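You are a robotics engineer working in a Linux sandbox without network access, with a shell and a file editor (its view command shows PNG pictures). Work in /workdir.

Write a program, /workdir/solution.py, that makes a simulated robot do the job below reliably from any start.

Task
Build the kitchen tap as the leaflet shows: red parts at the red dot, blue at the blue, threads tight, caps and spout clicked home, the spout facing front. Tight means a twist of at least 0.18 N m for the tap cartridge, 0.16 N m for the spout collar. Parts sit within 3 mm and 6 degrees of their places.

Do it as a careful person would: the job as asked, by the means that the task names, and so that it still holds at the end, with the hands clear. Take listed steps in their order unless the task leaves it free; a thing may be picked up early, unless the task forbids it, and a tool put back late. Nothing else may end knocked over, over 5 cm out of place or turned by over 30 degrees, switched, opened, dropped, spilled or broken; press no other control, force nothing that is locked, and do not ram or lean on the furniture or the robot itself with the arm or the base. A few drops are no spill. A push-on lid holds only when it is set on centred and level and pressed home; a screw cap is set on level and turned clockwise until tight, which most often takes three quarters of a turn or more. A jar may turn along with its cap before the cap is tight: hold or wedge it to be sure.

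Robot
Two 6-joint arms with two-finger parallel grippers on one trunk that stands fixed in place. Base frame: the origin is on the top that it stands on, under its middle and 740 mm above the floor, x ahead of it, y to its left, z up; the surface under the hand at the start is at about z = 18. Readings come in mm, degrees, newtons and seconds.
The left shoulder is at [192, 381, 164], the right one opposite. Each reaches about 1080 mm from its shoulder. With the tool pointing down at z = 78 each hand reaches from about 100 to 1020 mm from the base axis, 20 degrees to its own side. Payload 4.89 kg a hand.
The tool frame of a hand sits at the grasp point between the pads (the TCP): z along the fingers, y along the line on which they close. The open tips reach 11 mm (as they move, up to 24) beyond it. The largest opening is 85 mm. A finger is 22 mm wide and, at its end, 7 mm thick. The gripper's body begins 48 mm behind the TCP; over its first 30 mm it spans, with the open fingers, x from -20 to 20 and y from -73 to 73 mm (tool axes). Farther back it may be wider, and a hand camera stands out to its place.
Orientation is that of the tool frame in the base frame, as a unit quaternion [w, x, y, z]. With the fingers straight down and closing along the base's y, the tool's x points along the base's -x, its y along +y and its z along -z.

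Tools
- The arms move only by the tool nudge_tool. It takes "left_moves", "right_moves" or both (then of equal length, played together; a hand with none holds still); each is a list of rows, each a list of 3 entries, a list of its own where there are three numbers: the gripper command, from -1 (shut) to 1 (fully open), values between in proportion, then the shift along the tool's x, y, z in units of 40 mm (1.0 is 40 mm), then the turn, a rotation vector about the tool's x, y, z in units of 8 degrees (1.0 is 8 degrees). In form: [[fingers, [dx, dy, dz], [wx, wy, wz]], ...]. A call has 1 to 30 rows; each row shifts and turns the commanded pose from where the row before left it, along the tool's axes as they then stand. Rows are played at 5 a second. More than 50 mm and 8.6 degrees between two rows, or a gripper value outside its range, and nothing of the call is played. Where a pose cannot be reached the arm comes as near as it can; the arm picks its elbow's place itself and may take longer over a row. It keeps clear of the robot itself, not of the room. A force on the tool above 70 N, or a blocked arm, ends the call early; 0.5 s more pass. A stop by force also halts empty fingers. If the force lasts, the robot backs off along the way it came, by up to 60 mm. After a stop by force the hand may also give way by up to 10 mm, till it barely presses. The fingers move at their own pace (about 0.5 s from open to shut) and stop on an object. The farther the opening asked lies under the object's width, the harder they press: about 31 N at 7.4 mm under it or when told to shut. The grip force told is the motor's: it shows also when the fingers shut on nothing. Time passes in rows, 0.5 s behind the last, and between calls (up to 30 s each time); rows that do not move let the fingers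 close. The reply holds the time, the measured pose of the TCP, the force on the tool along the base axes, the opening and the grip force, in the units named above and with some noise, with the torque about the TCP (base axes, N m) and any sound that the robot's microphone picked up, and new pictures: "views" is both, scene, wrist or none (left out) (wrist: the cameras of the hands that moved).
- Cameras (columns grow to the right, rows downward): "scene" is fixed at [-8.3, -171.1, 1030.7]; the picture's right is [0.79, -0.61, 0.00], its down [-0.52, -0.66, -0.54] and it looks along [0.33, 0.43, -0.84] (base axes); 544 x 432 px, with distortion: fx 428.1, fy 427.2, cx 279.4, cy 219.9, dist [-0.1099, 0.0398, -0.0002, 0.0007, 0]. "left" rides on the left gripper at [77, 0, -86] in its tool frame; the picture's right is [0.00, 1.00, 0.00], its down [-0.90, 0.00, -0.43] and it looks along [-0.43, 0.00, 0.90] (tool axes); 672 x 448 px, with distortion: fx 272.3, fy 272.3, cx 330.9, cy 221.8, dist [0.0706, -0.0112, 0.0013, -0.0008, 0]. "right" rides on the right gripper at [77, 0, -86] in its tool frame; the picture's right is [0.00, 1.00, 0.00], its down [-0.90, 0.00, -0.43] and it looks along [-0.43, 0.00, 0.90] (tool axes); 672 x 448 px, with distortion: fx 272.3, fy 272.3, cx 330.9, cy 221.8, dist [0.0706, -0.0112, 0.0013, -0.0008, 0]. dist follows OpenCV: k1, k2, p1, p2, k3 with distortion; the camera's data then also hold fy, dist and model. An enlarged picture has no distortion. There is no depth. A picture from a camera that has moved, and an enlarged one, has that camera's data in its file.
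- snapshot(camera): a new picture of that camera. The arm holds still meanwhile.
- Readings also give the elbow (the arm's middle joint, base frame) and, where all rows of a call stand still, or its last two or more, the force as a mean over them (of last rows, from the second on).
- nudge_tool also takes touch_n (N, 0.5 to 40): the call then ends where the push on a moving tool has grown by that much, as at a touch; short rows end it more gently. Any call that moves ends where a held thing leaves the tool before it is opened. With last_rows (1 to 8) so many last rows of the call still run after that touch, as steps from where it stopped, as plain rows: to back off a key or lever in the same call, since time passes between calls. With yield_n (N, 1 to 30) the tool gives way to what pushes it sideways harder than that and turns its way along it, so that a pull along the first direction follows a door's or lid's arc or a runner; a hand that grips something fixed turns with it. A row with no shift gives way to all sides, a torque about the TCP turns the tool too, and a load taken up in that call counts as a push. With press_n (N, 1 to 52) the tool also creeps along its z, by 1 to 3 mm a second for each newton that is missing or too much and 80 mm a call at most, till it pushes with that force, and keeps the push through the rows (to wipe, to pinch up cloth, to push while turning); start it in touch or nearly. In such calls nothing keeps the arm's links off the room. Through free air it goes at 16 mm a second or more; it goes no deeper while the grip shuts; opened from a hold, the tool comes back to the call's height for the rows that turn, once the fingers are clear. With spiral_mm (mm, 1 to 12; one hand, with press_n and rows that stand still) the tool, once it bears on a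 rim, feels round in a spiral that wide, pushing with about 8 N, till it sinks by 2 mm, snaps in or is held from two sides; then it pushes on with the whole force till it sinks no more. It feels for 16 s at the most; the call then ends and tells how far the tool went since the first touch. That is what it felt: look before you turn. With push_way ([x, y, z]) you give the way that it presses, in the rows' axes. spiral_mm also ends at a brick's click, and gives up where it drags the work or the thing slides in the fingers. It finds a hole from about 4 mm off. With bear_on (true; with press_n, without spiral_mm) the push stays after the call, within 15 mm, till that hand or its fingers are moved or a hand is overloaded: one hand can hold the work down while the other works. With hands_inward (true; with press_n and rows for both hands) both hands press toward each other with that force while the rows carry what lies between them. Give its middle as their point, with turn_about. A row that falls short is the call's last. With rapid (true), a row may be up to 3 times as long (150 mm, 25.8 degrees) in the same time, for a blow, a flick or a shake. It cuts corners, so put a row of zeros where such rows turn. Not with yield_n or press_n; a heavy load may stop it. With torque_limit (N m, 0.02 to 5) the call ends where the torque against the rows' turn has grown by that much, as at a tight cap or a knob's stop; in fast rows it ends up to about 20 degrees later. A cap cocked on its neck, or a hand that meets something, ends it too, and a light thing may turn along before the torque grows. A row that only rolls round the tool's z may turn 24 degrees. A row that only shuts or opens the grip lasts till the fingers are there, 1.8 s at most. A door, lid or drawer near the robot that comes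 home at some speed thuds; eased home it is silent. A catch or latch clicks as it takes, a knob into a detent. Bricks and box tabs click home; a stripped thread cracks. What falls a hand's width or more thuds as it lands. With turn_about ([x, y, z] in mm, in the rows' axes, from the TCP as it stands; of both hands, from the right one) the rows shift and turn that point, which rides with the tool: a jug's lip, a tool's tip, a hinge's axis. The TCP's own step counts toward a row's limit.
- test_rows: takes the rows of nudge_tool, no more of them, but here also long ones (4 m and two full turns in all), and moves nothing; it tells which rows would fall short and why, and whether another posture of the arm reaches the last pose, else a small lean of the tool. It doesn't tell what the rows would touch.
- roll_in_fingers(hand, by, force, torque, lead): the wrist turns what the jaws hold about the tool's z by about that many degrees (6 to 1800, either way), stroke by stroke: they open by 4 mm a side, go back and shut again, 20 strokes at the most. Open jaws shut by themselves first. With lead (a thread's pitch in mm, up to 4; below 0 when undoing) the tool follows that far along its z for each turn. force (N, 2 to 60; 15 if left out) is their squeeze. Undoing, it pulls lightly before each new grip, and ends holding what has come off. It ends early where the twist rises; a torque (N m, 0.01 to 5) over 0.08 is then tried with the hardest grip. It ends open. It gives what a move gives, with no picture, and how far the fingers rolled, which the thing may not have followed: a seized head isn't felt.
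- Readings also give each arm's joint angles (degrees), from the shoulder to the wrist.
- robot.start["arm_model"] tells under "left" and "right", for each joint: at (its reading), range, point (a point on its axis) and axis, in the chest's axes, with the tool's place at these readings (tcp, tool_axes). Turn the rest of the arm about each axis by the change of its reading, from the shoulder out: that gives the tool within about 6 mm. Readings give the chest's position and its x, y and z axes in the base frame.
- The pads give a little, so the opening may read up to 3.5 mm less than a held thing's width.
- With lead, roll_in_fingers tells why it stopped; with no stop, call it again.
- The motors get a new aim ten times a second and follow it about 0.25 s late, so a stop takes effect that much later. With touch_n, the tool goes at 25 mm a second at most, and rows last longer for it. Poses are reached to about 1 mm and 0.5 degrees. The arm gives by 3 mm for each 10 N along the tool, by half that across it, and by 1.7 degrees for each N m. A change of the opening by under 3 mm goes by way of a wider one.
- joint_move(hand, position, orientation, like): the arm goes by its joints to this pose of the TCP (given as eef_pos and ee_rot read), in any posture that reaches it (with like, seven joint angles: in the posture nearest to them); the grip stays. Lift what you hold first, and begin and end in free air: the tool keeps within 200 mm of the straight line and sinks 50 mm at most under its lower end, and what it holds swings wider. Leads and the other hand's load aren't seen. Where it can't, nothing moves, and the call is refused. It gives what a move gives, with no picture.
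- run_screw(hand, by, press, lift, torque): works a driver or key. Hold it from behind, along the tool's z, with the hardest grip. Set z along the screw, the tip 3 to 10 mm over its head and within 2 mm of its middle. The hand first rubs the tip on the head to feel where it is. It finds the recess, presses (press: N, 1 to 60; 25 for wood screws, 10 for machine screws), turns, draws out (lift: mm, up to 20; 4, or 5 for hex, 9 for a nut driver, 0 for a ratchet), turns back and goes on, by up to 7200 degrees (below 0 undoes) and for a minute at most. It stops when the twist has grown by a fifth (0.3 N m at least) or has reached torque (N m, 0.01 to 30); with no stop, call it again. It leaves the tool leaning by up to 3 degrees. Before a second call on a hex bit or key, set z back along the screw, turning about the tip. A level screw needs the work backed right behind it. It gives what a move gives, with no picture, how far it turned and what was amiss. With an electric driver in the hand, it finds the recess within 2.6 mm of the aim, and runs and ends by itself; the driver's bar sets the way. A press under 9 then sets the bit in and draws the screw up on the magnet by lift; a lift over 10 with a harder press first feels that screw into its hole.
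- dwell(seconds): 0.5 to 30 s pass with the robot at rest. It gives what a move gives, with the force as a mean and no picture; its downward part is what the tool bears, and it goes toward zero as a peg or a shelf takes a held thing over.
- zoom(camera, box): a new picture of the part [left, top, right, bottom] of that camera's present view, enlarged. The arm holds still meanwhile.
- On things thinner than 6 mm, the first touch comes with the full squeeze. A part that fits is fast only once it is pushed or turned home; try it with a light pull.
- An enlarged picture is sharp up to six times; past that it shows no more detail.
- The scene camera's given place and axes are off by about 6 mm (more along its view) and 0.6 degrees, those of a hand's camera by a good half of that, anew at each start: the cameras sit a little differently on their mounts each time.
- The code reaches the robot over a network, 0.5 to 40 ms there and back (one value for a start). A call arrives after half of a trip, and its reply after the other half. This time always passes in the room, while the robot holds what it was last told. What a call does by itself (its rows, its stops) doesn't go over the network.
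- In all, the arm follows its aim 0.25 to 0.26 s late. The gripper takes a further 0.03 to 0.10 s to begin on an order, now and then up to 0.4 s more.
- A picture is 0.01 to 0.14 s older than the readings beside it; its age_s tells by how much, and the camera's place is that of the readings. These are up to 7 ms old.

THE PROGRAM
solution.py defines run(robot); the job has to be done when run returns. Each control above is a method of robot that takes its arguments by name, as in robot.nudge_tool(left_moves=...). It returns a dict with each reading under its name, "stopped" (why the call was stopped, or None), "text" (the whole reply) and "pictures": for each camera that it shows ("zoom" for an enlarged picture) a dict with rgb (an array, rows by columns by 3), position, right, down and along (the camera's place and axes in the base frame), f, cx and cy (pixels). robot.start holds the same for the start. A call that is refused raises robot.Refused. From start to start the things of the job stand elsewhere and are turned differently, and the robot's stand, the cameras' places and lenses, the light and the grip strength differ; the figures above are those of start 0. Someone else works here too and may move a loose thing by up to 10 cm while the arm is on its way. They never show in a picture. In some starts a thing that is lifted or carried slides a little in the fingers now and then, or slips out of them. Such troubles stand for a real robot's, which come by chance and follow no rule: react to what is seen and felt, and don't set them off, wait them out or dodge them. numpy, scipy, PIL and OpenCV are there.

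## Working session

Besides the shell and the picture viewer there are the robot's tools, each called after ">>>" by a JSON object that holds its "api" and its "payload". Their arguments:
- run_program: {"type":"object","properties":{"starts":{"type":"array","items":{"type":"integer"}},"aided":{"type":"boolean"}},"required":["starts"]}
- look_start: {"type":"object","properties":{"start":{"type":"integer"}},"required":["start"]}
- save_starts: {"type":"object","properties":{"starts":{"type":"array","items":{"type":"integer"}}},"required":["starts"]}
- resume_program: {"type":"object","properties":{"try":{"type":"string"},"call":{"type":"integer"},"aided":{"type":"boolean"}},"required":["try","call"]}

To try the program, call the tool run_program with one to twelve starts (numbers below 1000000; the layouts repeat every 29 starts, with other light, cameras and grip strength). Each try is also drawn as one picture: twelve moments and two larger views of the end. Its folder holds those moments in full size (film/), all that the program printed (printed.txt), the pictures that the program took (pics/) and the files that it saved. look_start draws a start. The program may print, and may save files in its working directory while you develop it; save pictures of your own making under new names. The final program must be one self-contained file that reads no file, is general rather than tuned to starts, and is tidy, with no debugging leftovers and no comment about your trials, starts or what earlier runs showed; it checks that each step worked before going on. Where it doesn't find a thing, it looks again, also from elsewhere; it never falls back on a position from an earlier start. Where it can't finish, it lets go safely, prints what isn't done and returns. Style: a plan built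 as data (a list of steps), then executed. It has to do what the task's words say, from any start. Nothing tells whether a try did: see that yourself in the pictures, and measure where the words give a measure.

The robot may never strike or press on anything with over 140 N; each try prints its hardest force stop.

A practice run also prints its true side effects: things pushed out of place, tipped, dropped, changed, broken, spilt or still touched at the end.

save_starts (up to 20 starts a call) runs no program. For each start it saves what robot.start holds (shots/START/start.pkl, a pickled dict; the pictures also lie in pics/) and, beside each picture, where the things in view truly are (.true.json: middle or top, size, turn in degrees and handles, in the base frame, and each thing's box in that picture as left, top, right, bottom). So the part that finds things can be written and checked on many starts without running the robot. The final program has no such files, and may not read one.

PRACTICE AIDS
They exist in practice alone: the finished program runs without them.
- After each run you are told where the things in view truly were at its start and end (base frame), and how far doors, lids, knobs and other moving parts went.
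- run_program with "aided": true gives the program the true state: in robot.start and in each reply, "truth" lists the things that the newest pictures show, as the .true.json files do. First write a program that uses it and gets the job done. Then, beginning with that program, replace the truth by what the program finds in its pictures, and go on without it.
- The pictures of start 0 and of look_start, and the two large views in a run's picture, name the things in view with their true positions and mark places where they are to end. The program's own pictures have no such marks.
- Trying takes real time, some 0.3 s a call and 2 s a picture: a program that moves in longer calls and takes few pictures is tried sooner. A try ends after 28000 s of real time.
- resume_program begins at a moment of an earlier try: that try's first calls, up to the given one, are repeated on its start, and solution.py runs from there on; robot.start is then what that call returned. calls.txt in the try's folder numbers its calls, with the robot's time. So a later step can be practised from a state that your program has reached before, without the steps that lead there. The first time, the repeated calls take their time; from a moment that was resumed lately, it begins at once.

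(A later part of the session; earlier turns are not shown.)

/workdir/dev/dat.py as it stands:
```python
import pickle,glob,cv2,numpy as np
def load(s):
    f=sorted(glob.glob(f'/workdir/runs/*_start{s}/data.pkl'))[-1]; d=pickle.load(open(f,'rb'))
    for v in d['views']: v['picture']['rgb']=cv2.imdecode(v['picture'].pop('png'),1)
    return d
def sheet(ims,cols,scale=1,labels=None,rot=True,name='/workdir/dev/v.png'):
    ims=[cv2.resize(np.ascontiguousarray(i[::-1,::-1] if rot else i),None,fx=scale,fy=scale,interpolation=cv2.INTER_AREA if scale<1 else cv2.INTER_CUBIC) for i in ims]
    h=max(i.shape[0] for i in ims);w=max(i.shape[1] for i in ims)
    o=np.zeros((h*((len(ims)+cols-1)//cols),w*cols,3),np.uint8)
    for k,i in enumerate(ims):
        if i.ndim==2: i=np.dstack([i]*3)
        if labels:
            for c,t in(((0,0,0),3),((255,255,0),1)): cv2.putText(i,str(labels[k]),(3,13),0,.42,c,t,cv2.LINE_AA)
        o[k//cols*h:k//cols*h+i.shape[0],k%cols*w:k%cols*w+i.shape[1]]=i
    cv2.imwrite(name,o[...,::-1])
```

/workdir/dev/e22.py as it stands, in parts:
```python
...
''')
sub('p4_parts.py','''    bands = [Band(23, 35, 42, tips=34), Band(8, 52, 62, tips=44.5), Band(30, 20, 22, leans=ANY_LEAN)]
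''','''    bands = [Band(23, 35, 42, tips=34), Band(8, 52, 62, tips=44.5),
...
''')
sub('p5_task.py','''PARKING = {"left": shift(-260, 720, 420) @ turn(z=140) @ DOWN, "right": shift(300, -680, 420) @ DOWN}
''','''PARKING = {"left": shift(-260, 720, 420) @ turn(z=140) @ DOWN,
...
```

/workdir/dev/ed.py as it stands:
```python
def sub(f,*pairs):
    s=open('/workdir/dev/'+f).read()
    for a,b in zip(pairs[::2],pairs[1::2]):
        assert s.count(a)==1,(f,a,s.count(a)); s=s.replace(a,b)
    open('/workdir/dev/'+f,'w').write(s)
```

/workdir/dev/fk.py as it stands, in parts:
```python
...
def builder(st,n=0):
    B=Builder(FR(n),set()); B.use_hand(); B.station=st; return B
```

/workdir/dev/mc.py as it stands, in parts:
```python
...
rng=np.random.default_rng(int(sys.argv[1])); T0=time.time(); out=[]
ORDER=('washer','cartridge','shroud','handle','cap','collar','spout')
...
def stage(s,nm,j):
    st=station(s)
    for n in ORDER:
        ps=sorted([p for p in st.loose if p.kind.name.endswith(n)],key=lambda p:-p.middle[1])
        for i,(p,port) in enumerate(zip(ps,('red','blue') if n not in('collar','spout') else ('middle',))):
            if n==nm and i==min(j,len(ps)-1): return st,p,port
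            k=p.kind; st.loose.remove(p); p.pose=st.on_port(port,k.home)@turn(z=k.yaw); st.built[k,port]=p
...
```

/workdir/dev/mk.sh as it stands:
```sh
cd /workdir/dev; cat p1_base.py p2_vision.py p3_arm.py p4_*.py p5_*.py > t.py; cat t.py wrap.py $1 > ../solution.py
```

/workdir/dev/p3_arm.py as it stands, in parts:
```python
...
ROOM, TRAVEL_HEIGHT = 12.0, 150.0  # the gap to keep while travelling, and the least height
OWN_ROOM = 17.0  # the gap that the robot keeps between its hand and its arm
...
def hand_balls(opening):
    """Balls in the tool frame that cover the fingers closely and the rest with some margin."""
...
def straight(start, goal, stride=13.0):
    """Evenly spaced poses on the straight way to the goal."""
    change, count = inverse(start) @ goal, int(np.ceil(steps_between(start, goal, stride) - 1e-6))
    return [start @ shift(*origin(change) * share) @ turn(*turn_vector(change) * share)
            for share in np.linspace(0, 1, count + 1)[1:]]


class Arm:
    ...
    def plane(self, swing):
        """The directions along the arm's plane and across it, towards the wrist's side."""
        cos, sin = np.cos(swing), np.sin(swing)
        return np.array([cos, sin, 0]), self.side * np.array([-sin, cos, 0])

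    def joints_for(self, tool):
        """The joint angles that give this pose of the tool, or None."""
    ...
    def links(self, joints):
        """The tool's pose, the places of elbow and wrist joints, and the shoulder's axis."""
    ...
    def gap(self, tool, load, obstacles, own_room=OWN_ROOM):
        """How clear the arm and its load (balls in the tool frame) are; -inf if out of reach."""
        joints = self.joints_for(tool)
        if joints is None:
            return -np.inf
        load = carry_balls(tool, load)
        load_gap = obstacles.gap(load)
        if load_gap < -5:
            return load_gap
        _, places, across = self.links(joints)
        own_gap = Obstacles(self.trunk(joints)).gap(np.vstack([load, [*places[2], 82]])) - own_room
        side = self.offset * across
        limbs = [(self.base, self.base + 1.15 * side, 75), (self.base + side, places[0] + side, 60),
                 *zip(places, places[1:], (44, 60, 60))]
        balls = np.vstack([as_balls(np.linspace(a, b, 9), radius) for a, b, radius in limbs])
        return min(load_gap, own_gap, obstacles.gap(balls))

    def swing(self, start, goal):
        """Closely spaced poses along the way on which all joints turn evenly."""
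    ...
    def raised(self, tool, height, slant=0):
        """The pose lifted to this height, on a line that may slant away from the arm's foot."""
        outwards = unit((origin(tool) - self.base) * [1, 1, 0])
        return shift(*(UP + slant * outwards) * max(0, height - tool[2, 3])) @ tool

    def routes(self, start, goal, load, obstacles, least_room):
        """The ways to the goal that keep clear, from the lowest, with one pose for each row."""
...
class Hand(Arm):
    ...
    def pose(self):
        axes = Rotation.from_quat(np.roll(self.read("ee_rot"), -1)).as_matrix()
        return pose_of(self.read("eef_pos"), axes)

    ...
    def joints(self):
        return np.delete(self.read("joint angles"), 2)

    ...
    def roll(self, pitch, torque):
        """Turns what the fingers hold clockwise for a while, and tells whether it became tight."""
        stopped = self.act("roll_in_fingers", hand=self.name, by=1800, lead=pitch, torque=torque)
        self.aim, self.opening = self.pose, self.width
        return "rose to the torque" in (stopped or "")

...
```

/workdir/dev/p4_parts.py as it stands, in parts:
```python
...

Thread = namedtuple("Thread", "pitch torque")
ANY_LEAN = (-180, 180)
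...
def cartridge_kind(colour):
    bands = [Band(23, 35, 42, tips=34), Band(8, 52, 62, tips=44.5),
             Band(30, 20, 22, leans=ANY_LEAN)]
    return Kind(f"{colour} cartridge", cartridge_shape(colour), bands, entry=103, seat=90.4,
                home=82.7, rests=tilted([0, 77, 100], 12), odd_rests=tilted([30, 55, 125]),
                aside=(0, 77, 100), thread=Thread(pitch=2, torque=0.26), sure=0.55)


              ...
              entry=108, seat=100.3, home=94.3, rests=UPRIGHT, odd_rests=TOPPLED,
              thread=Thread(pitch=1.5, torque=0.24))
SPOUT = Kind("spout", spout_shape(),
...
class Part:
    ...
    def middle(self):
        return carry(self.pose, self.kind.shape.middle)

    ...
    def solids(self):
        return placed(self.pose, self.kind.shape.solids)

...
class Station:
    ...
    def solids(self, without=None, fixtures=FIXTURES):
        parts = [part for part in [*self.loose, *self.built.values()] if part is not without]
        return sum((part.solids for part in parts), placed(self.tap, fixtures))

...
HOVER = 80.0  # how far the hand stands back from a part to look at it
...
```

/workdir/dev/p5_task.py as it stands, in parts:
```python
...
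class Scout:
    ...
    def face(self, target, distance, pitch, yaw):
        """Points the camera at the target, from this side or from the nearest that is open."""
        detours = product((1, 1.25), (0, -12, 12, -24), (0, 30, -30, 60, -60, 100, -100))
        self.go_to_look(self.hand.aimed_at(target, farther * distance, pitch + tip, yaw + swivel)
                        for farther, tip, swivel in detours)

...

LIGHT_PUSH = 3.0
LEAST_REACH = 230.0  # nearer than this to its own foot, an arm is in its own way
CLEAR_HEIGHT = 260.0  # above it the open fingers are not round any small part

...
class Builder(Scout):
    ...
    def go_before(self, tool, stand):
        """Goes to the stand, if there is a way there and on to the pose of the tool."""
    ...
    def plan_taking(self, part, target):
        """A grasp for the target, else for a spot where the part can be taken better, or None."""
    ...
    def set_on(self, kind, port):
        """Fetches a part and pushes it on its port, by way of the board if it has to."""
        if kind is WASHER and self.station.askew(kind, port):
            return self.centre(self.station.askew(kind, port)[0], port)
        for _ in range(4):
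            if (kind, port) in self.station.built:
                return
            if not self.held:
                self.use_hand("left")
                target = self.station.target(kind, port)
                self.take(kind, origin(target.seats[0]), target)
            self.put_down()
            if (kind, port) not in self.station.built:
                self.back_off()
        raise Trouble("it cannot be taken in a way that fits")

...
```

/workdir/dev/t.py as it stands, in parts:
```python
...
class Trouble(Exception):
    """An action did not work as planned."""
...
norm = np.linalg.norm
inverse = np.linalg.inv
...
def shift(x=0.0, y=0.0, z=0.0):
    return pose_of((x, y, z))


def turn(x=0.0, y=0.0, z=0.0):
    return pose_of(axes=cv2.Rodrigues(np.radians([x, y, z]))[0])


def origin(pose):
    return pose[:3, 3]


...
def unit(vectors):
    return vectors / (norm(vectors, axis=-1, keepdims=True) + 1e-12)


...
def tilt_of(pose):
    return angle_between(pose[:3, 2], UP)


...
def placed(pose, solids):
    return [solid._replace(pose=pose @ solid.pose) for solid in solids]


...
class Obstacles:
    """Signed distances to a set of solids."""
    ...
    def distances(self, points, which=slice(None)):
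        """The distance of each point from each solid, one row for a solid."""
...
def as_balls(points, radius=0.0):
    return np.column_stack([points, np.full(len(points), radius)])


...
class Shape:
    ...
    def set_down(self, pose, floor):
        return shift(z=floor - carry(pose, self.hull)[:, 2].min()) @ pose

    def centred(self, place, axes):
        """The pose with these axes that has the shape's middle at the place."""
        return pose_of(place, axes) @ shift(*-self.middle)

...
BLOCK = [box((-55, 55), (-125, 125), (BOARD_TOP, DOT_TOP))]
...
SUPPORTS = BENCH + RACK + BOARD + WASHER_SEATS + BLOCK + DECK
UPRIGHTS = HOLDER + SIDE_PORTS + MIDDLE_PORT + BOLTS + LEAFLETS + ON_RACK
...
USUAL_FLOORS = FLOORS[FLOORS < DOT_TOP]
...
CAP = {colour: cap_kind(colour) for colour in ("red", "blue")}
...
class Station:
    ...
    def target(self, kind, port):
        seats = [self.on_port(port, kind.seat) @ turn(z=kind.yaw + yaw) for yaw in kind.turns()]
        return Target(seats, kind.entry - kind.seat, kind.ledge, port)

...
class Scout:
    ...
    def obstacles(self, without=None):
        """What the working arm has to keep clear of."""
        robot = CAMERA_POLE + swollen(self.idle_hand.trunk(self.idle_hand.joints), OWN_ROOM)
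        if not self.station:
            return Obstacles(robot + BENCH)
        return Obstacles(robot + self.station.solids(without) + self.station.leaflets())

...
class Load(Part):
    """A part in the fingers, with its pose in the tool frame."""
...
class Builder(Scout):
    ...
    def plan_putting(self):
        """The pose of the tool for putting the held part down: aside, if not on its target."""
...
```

```bash
cd /workdir/dev; cat mc.py | head -40; cat ev.py | head -40
```

```text
from ev4 import *
rng=np.random.default_rng(int(sys.argv[1])); T0=time.time(); out=[]
ORDER=('washer','cartridge','shroud','handle','cap','collar','spout')
TILTS=dict(washer=[0],cartridge=[77,100],shroud=[0,0,90,180],handle=[0,0,0,180],cap=[0,0,90,180],collar=[0,0,0,90,180])
def stage(s,nm,j):
    st=station(s)
    for n in ORDER:
        ps=sorted([p for p in st.loose if p.kind.name.endswith(n)],key=lambda p:-p.middle[1])
        for i,(p,port) in enumerate(zip(ps,('red','blue') if n not in('collar','spout') else ('middle',))):
            if n==nm and i==min(j,len(ps)-1): return st,p,port
            k=p.kind; st.loose.remove(p); p.pose=st.on_port(port,k.home)@turn(z=k.yaw); st.built[k,port]=p
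def solve(st,p,port):
    B=builder(st); tg=st.target(p.kind,port)
    try: g=B.plan_taking(p,tg); return 'ok' if g.target is tg else 'aside%d'%round(tilt_of(g.target.seats[0]))
    except Trouble: return 'NONE'
if __name__=='__main__':
  while time.time()-T0<float(sys.argv[2]):
    s,nm,j=rng.integers(29),ORDER[rng.integers(6)],rng.integers(2); st,p,port=stage(s,nm,j); k=p.kind; tilt=rng.choice(TILTS[nm]); m0=p.middle
    for _ in range(200):
        c=m0+(origin(st.on_port(port,0))-m0)*rng.uniform(0,.7)+np.r_[rng.normal(size=2)*35,0]
        fl=[f for f in FLOORS if abs(Obstacles(placed(st.tap,SUPPORTS)).distances(np.array([[*c[:2],f+2]])).min()-2)<.01]
        if not fl: continue
        p.pose=k.shape.set_down(k.shape.centred(c,turn(z=rng.uniform(0,360))@turn(y=tilt)),fl[0])
        if Obstacles(st.solids(p)).gap(as_balls(np.vstack([p.hull,p.middle])))>-.1: break
    else: continue
    t0=time.time(); r=solve(st,p,port); out.append((s,nm,j,p.pose,tilt,r))
    if r!='ok' and not (tilt==180 and r=='aside'): print(s,nm,port,tilt,r,carry(inverse(st.tap),p.middle).round(),'floor',fl[0],'r',round(norm((p.middle-ARM.base)[:2])),'yaw',round(heading(p.pose[:3,2])),round(time.time()-t0),'s',flush=True)
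    pickle.dump(out,open(f'mc{sys.argv[1]}.pkl','wb'))
import sys; sys.path.insert(0,'/workdir/dev')
from t import *
from dat import *
import time,pickle
np.set_printoptions(precision=2,suppress=True,linewidth=200)
def fingers(w):
    h,tip=w/2,tip_reach(w)
    return [b for s in(-1,1) for b in(box((-11,11),(s*h,s*(h+7)),(tip-10,tip)),box((-11,11),(s*h,s*(h+14)),(tip-38,tip-7)),box((-20,20),(s*(h-2),s*(h+36)),(-70,tip-36)))]
ARM=Arm('left',pickle.load(open('/workdir/shots/0/start.pkl','rb')))
def mkview(v,mount=None): return View(v['picture'],v.get('cast',0),v['tool'],v['mount'] if mount is None else mount,placed(v['tool'],finger_solids(min(85,v['w'])))+ARM.trunk(v['joints']))
_St=Station
RS=CAMERA_POLE+ARM.foot+Arm('right',pickle.load(open('/workdir/shots/0/start.pkl','rb'))).foot
def Station(tap): return _St(tap,RS)
def calibrate(d):
    V=[v for v in d['views'] if v['tag'] in('find','cal')]
    m0=V[0]['mount']; tap0=spot_tap(mkview(V[0])); mount,tap=m0,tap0; S=[]; sc=[]
    for v in V:
        view=mkview(v,mount)
        for shape,place in LANDMARKS:
            m=fit([view],shape,tap@shift(*place),(3,3,5,0,0,0),placed(tap,DECK+SIDE_PORTS+MIDDLE_PORT[:1]),axes=along(view.eye,carry(tap,place))[:3,:3]); sc.append(m.score)
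            if m.score>.7: S.append((view,place,view.project(origin(m.pose))))
        mount,tap,miss=solve_mount(S,m0,tap0)
    return mount,tap,miss,np.array(sc),m0
def draw(view,rgb,shape,pose,bl=None,crop=True,size=300):
    sk=view.sketch(shape,pose,bl,detail=20); px=view.project(carry(pose,sk.edges)); c=view.project(carry(pose,shape.middle)); r=1.25*shape.radius*view.focal/((carry(pose,shape.middle)-view.eye)@view.camera[:3,2])
    k=size/(2*r); M=np.array([[k,0,size/2-k*c[0]],[0,k,size/2-k*c[1]]]); im=cv2.warpAffine(rgb,M,(size,size),flags=cv2.INTER_CUBIC)
    for p in px*k+M[:,2]: cv2.circle(im,tuple((p*16).astype(int)),12,(0,255,255),-1,cv2.LINE_AA,4)
    return im
if __name__=='__main__':
    C={}
    for s in [1,2,3,5,6,7,8,10,11,13,20,23,26,28]:
        d=load(s); t0=time.time(); mount,tap,miss,sc,m0=calibrate(d); e=inverse(m0)@mount; C[s]=mount,tap
        print(s,origin(tap),round(heading(tap[:3,0]),2),origin(e),turn_vector(e),miss.max().round(2),len(miss),sc[2::3],round(time.time()-t0,1))
    pickle.dump(C,open('/workdir/dev/calib.pkl','wb'))
```

```bash
cd /workdir; for d in runs/0{17,23,24,25,26,27,29,30,32}_*; do [ -f $d/log.txt ] && grep -h closed $d/log.txt | awk -v d=${d##*start} '$6==23||$6==41.50{print $NF, d; exit}'; done 2>/dev/null | grep -v '\[' | sort -n | uniq | tr '\n' ';'; echo; grep -l '479.00' runs/03*/log.txt; grep -h 'rolled' runs/023_*/log.txt | awk '{printf "%s%s", $7, ($5=="True"?"("$6")\n":"+")}' | tr '\n' ' '; grep -B8 -A6 '99.76' runs/030_*/log.txt | cut -c1-170
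```

```text
16.2 28;16.4 159;18.8 1;19.1 97;19.4 97;19.6 112;19.6 158;20.0 12;20.0 154;20.4 6;20.8 6;21.2 4;21.3 93;21.7 134;21.8 1;22.6 132;22.8 115;22.9 96;23.2 93;23.5 153;23.5 27;23.6 162;23.9 11;24.4 8;24.5 8;24.7 8;25.1 99;25.7 21;25.9 16;26.3 19;26.3 7;26.4 89;26.5 95;27.2 0;27.6 20;27.7 20;28.0 14;28.6 118;28.7 168;29.5 144;30.1 108;30.2 120;30.3 136;30.5 166;30.6 24;30.7 123;30.9 20;31.2 164;31.3 15;31.4 116;31.6 156;32.0 160;32.8 88;32.9 13;33.1 5;33.1 88;33.2 7;33.7 26;33.7 5;34.5 22;34.9 88;35.5 98;35.7 103;36.9 13;37.3 23;38.0 121;38.0 18;38.3 26;40.2 17;40.5 119;42.0 155;42.5 3;42.8 2;43.0 3;43.2 117;43.6 10;44.0 157;
runs/032_start153/log.txt
1240.00+208.00(83.79) 1040.00+395.00(81.76) 1060.00+364.00(94.91) 1050.00+388.00(81.95) 1050.00+389.00(83.35) 1050.00+440.00(94.67) 1060.00+388.00(82.87) 1060.00+394.00(81.98) 1010.00+414.00(93.85) 1230.00+220.00(82.81) 1230.00+215.00(82.38) 1050.00+364.00(94.94) 1240.00+208.00(83.21) 1220.00+215.00(82.80) 1030.00+389.00(97.61) 1050.00+388.00(82.09) 1050.00+395.00(82.28) 1080.00+311.00(93.93) 1240.00+241.00(82.08) 1030.00+420.00(82.81) 1040.00+388.00(93.48) 1050.00+604.00(82.47) 1050.00+395.00(82.22) 1050.00+388.00(96.79) 1270.00+135.00(83.75) 1040.00+414.00(82.13) 1000.00+440.00(95.61) 1240.00+208.00(82.26) 1230.00+215.00(83.17) 1230.00+209.00(82.42) 1050.00+364.00(94.08) runs/030_start144/log.txt-418 877 p79 grasp 9.19 41.50 54.50 0.00 0.00 True
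runs/030_start144/log.txt-425 886 p79 closed 40.90 41.50 [-0.05,0.4,-0.2] [-0.5,0.2,0.1] 29.6
runs/030_start144/log.txt-429 891 p80 in hand collar 0.88 [0.31,-0.26,0.16] 0.88 [0.03,-0.19,0.51] 0.89 [0.35,-0.25,0.09] 0.34
runs/030_start144/log.txt-429 891 p80   chose firm
runs/030_start144/log.txt-431 894 p80 over [-0.42,0.65,10.71] 0.57
runs/030_start144/log.txt-433 898 p80 pressed -0.49 False [-1.2,-1.0,6.4]
runs/030_start144/log.txt-437 902 p80 closed 41.00 41.50 [0.07,-0.16,-0.04] [0.2,-0.1,0.4] 29.3
runs/030_start144/log.txt-439 966 p80 rolled False 98.86 1020.00 None
runs/030_start144/log.txt:440 1010 p80 rolled True 99.76 414.00 the twist at the wrist rose to the torque asked for
runs/030_start144/log.txt-444 1014 p81   from -140.00 45.00 [-23.7,-52.1,145.9,112.3,95.3,15.4]
runs/030_start144/log.txt-447 1018 p82   from -60.00 45.00 [-7.2,-18.3,126.8,100.9,107.7,113.8]
runs/030_start144/log.txt-447 1018 p82 examine collar 0.91 [0.19,0.04,-0.63] [0.32,-0.12,5.23]
runs/030_start144/log.txt-447 1018 p82 == fit the spout at the middle port
runs/030_start144/log.txt-450 1024 p83 measure spout 0.75 [505.49,189.81,118.57] 1.88 None
runs/030_start144/log.txt-450 1024 p83 grasp 13.30 21 34.00 2.30 0.00 True
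```

```bash
cd /workdir/dev; export OMP_NUM_THREADS=1; cat > g5.py <<'E'
from mc import *
st,p,port=stage(21,'cap',0); B=builder(st); h=B.hand; k=CAP['red']; print([(q.kind.name,q.middle) for q in st.loose])
tg=st.target(k,'red'); h.opening=20.7
for J in ([-55.1,-39.0,153.9,105.1,91.7,170.0],[-55.2,-44.9,143.2,88.4,91.7,170.0]):
  T=h.links(np.array(J))[0]; print(origin(T)); T[:3,3]=[247.4,466.8,73.9 if J[1]>-40 else 153.2]; put(h,T)
  if J[1]>-40: B.held=Load(k,inverse(T)@shift(250,469,26+18.6),tg)
  tool=B.plan_putting(); goal=shift(z=20+B.held.target.rise)@tool
  load=np.vstack([hand_balls(round(h.width)),as_balls(B.held.hull)]); ob=B.obstacles()
  print(h.joints_for(T),h.joints_for(goal), len(list(h.routes(h.aim,goal,load,ob,.1))))
  room=min(ROOM,h.gap(goal,load,ob)-1); print(room)
  gap=lambda q:h.gap(q,load,ob,OWN_ROOM-room)
  print('start',gap(h.aim))
  for sl in (0,.3):
   for z in (200,260,400):
    a,b=h.raised(h.aim,z,sl),h.raised(goal,z,sl)
    for leg in (straight(h.aim,a),h.swing(a,b),straight(b,goal)): print(sl,z,np.array([gap(q) for q in leg]).round())
E
python3 g5.py 0 | cut -c1-260
```

```text
[('blue cap', array([271.,  99.,  34.])), ('collar', array([337.,  55.,  35.])), ('spout', array([505.05,  -9.32, 117.25]))]
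[247.22 466.84  74.02]
[-55.05 -38.93 153.9  105.17  91.69 170.05] [ -6.7  -35.19 137.26 111.9   91.46   8.13] 0
12.0
start 16.122534933836995
0 200 [18. 12.  7.  3.  1. -2. -3. -4. -5. -6.]
0 200 [-4. -3. -1.  0.  2.  4.  6.  8. 10. 12. 14. 16. 18. 21. 23. 25. 25. 25. 25. 25. 25. 25. 25. 25. 25. 25. 25. 25. 25. 25. 25. 25. 25. 25. 25. 25. 25. 25. 25. 25. 25. 25. 25. 25. 25. 25. 25. 25. 25.
 25. 25. 25. 25. 25. 25. 25. 25. 25. 25. 25. 25. 25. 25. 25. 25. 25. 25. 25. 25. 25. 25. 25. 24. 23. 21. 21. 20. 20. 20. 20. 20. 20. 20. 21. 21.]
0 200 []
0 260 [18. 12.  7.  4.  1. -1. -3. -4. -5. -5. -6. -5. -5. -4. -3.]
0 260 [-2. -0.  1.  2.  4.  6.  7.  9. 11. 13. 15. 17. 19. 21. 24. 25. 25. 25. 25. 25. 25. 25. 25. 25. 25. 25. 25. 25. 25. 25. 25. 25. 25. 25. 25. 25. 25. 25. 25. 25. 25. 25. 25. 25. 25. 25. 25. 25. 25.
 25. 25. 25. 25. 25. 25. 25. 25. 25. 25. 25. 25. 25. 25. 25. 25. 25. 25. 25. 25. 25. 25. 25. 25. 25. 25. 25. 25. 25. 25. 25. 25. 25. 25. 25. 25.]
0 260 [25. 25. 25. 21.]
0 400 [18. 12.  7.  4.  1. -2. -3. -4. -5. -6. -6. -5. -5. -4. -3. -1.  0.  2.  4.  6.  9. 11. 14. 17. 20. 24.]
0 400 [24. 25. 25. 25. 25. 25. 25. 25. 25. 25. 25. 25. 25. 25. 25. 25. 25. 25. 25. 25. 25. 25. 25. 25. 25. 25. 25. 25. 25. 25. 25. 25. 25. 25. 25. 25. 25. 25. 25. 25. 25. 25. 25. 25. 25. 25. 25. 25. 25.
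 25. 25. 25. 25. 25. 25. 25. 25. 25. 25. 25. 25. 25. 25. 25. 25. 25. 25. 25. 25. 25. 25. 25. 25. 25. 25. 25. 25. 25. 25. 25. 25. 25. 25. 25. 25.]
0 400 [25. 25. 25. 25. 25. 25. 25. 25. 25. 25. 25. 25. 25. 25. 21.]
0.3 200 [ 24.  24.  24. -inf -inf -inf -inf -inf -inf -inf -inf]
0.3 200 [-inf -inf -inf -inf  25.  25.  25.  25.  25.  25.  25.  25.  25.  25.  25.  25.  25.  25.  25.  25.  25.  25.  25.  25.  25.  25.  25.  25.  25.  25.  25.  25.  25.  25.  25.  25.  25.  25.  25.
  25.  25.  25.  25.  25.  25.  25.  25.  25.  23.  22.  20.  20.  20.  20.  20.  20.  20.  21.]
0.3 200 []
0.3 260 [ 24.  24. -inf -inf -inf -inf -inf -inf -inf -inf -inf -inf -inf -inf -inf]
0.3 260 [-inf -inf -inf  25.  25.  25.  25.  25.  25.  25.  25.  25.  25.  25.  25.  25.  25.  25.  25.  25.  25.  25.  25.  25.  25.  25.  25.  25.  25.  25.  25.  25.  25.  25.  25.  25.  25.  25.  25.
  25.  25.  25.  25.  25.  25.  25.  25.  25.  25.  25.  25.  25.  25.  25.  25.  25.  25.  25.]
0.3 260 [25. 25. 25. 25. 21.]
0.3 400 [ 24.  24. -inf -inf -inf -inf -inf -inf -inf -inf -inf -inf -inf -inf -inf -inf -inf -inf -inf -inf -inf -inf -inf -inf -inf -inf -inf]
0.3 400 [-inf  25.  25.  25.  25.  25.  25.  25.  25.  25.  25.  25.  25.  25.  25.  25.  25.  25.  25.  25.  25.  25.  25.  25.  25.  25.  25.  25.  25.  25.  25.  25.  25.  25.  25.  25.  25.  25.  25.
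  25.  25.  25.  25.  25.  25.  25.  25.  25.  25.  25.  25.  25.  25.  25.  25.  25.  25.  25.]
0.3 400 [25. 25. 25. 25. 25. 25. 25. 25. 25. 25. 25. 25. 25. 25. 25. 21.]
[246.77 466.64 153.14]
[-55.07 -44.72 143.15  88.52  91.68 170.13] [ -6.7  -35.19 137.26 111.9   91.46   8.13] 0
12.0
start -1.8739936338715637
0 200 [-3. -4. -5. -5.]
0 200 [-4. -2. -1.  1.  2.  4.  6.  8. 10. 12. 14. 16. 19. 21. 23. 25. 25. 25. 25. 25. 25. 25. 25. 25. 25. 25. 25. 25. 25. 25. 25. 25. 25. 25. 25. 25. 25. 25. 25. 25. 25. 25. 25. 25. 25. 25. 25. 25. 25.
 25. 25. 25. 25. 25. 25. 25. 25. 25. 25. 25. 25. 25. 25. 25. 25. 25. 25. 25. 25. 25. 25. 25. 24. 23. 21. 21. 20. 20. 20. 20. 20. 20. 20. 21. 21.]
0 200 []
0 260 [-3. -4. -5. -5. -5. -5. -4. -4. -3.]
0 260 [-2. -0.  1.  3.  4.  6.  8.  9. 11. 13. 15. 17. 19. 22. 24. 25. 25. 25. 25. 25. 25. 25. 25. 25. 25. 25. 25. 25. 25. 25. 25. 25. 25. 25. 25. 25. 25. 25. 25. 25. 25. 25. 25. 25. 25. 25. 25. 25. 25.
 25. 25. 25. 25. 25. 25. 25. 25. 25. 25. 25. 25. 25. 25. 25. 25. 25. 25. 25. 25. 25. 25. 25. 25. 25. 25. 25. 25. 25. 25. 25. 25. 25. 25. 25. 25.]
0 260 [25. 25. 25. 21.]
0 400 [-3. -4. -5. -5. -5. -5. -4. -3. -2. -0.  2.  4.  6.  8. 11. 14. 17. 21. 24.]
0 400 [25. 25. 25. 25. 25. 25. 25. 25. 25. 25. 25. 25. 25. 25. 25. 25. 25. 25. 25. 25. 25. 25. 25. 25. 25. 25. 25. 25. 25. 25. 25. 25. 25. 25. 25. 25. 25. 25. 25. 25. 25. 25. 25. 25. 25. 25. 25. 25. 25.
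 25. 25. 25. 25. 25. 25. 25. 25. 25. 25. 25. 25. 25. 25. 25. 25. 25. 25. 25. 25. 25. 25. 25. 25. 25. 25. 25. 25. 25. 25. 25. 25. 25. 25. 25. 25.]
0 400 [25. 25. 25. 25. 25. 25. 25. 25. 25. 25. 25. 25. 25. 25. 21.]
0.3 200 [  1.   5. -inf -inf]
0.3 200 [-inf -inf -inf -inf -inf  13.  13.  13.  13.  13.  14.  14.  14.  15.  16.  17.  18.  19.  20.  22.  24.  25.  25.  25.  25.  25.  25.  25.  25.  25.  25.  25.  25.  25.  25.  25.  25.  25.  25.
  25.  25.  25.  25.  25.  25.  25.  25.  25.  23.  22.  21.  20.  20.  20.  20.  20.  20.  21.]
0.3 200 []
0.3 260 [  2.   5. -inf -inf -inf -inf -inf -inf -inf]
0.3 260 [-inf -inf -inf -inf  25.  25.  25.  25.  25.  25.  25.  25.  25.  25.  25.  25.  25.  25.  25.  25.  25.  25.  25.  25.  25.  25.  25.  25.  25.  25.  25.  25.  25.  25.  25.  25.  25.  25.  25.
  25.  25.  25.  25.  25.  25.  25.  25.  25.  25.  25.  25.  25.  25.  25.  25.  25.  25.  25.]
0.3 260 [25. 25. 25. 25. 21.]
0.3 400 [  2.   5. -inf -inf -inf -inf -inf -inf -inf -inf -inf -inf -inf -inf -inf -inf -inf -inf -inf -inf]
0.3 400 [-inf -inf  25.  25.  25.  25.  25.  25.  25.  25.  25.  25.  25.  25.  25.  25.  25.  25.  25.  25.  25.  25.  25.  25.  25.  25.  25.  25.  25.  25.  25.  25.  25.  25.  25.  25.  25.  25.  25.
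  25.  25.  25.  25.  25.  25.  25.  25.  25.  25.  25.  25.  25.  25.  25.  25.  25.  25.  25.]
0.3 400 [25. 25. 25. 25. 25. 25. 25. 25. 25. 25. 25. 25. 25. 25. 25. 21.]
```

```bash
cd /workdir/dev; export OMP_NUM_THREADS=1; cat > e23.py <<'E'
from ed import sub
sub('p3_arm.py','''        outwards = unit((origin(tool) - self.base) * [1, 1, 0])
''','''        joints = self.joints_for(tool)
        outwards = 0 if joints is None else self.plane(np.radians(self.side * joints[0]))[0]
''')
sub('p4_parts.py','Thread(pitch=2, torque=0.26)','Thread(pitch=2, torque=0.18)','Thread(pitch=1.5, torque=0.24)','Thread(pitch=1.5, torque=0.16)',
'Thread = namedtuple("Thread", "pitch torque")','Thread = namedtuple("Thread", "pitch torque")  # the least torque, in N m, that counts as tight')
sub('p5_task.py','''        for _ in range(4):
            before = hand.pose[2, 3]
            tight = hand.roll(*kind.thread)
''','''        for margin in TORQUE_MARGINS:
            before = hand.pose[2, 3]
            tight = hand.roll(kind.thread.pitch, margin * kind.thread.torque)
''','''LIGHT_PUSH = 3.0
''','''LIGHT_PUSH = 3.0
TORQUE_MARGINS = (1.45, 1.45, 1.45, 1.3, 1.2, 1.15)  # less is asked for if the pads keep slipping
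''')
E
python3 e23.py; sh mk.sh; python3 g5.py 0 | grep -E '^\[-' | cut -c1-200
cat > mc3.py <<'E'
from mc import *
n=bad=0
while time.time()-T0<float(sys.argv[2]):
    s,nm,j=rng.integers(29),ORDER[rng.integers(1,6)],rng.integers(2); st,p,port=stage(s,nm,j); k=p.kind; P0=p.pose; m0=p.middle
    far=rng.random()<.6
    for _ in range(200):
        d=np.r_[rng.normal(size=2)*(45 if far else 1),0]; c=m0+d
        fl=[f for f in USUAL_FLOORS if abs(Obstacles(placed(st.tap,SUPPORTS)).distances(np.array([[*c[:2],f+2]])).min()-2)<.01]
        if not far: p.pose=shift(*d)@P0@turn(z=rng.uniform(0,7)); break
        if not fl or norm((c-ARM.base)[:2])<140: continue
        p.pose=k.shape.set_down(k.shape.centred(c,turn(z=rng.uniform(0,360))@P0),fl[0])
        if Obstacles(st.solids(p)).gap(as_balls(np.vstack([p.hull,p.middle])))>-.1 and Obstacles(st.solids(p,UPRIGHTS+BLOCK)).gap(as_balls(p.hull))>10: break
    else: continue
    B=builder(st); h=B.hand; tg=st.target(k,port); st.sought=p; n+=1; r='ok'; t0=time.time()
    try:
        B.face(p.middle,210+k.shape.radius,0,0)
        for i in range(12):
            g=B.plan_taking(p,tg)
            if not g: raise Trouble('NOGRASP')
            h.opening=g.opening
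            if B.go_before(g.tool,g.tool@shift(z=-HOVER)): break
        else: raise Trouble('NOREACH')
        h.opening=g.band.width; put(h,shift(z=18)@g.tool); J=h.joints; st.loose.remove(p); B.held=Load(k,inverse(g.tool)@p.pose,g.target)
        for i2 in range(5):
            tool=B.plan_putting()
            if B.go_before(tool,shift(z=20+B.held.target.rise)@tool): break
        else: raise Trouble(f'NOWAY {J}')
        if i or i2: r=f'barred {i} {i2}'
    except Trouble as e: r=str(e)
    if r!='ok': bad+=1; out.append((s,nm,j,p.pose,r)); print(s,nm,port,far,p.middle.round(),round(tilt_of(p.pose)),'r',round(norm((p.middle-ARM.base)[:2])),r,round(time.time()-t0),flush=True)
print(n,bad); pickle.dump(out,open(f'mc{sys.argv[1]}.pkl','wb'))
E
(python3 mc3.py 31 420 > o1.txt & python3 mc3.py 32 420 > o2.txt; wait); cat o1.txt o2.txt
```

```text
[-55.05 -38.93 153.9  105.17  91.69 170.05] [ -6.7  -35.19 137.26 111.9   91.46   8.13] 16
[-55.07 -44.72 143.15  88.52  91.68 170.13] [ -6.7  -35.19 137.26 111.9   91.46   8.13] 16
1 cartridge red True [177. 615.  12.] 102 r 227 NOGRASP 6
19 handle red True [250. 407.  34.] 0 r 190 NOGRASP 1
1 cartridge blue False [394. 161.  38.] 0 r 423 barred 2 0 5
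4 cap blue True [176. 328.   8.] 0 r 148 NOGRASP 6
12 cartridge blue True [38. 57. 38.] 0 r 364 NOWAY [ 67.68 -15.18 149.91 148.77  84.67 -20.39] 4
299 5
4 cap blue True [180. 276.   8.] 0 r 188 NOGRASP 8
390 1
```

```bash
cd /workdir/dev; python3 fin.py; sh mk.sh
```

```text
lines 2040 long []
once ['run']
attrs never read set()
```

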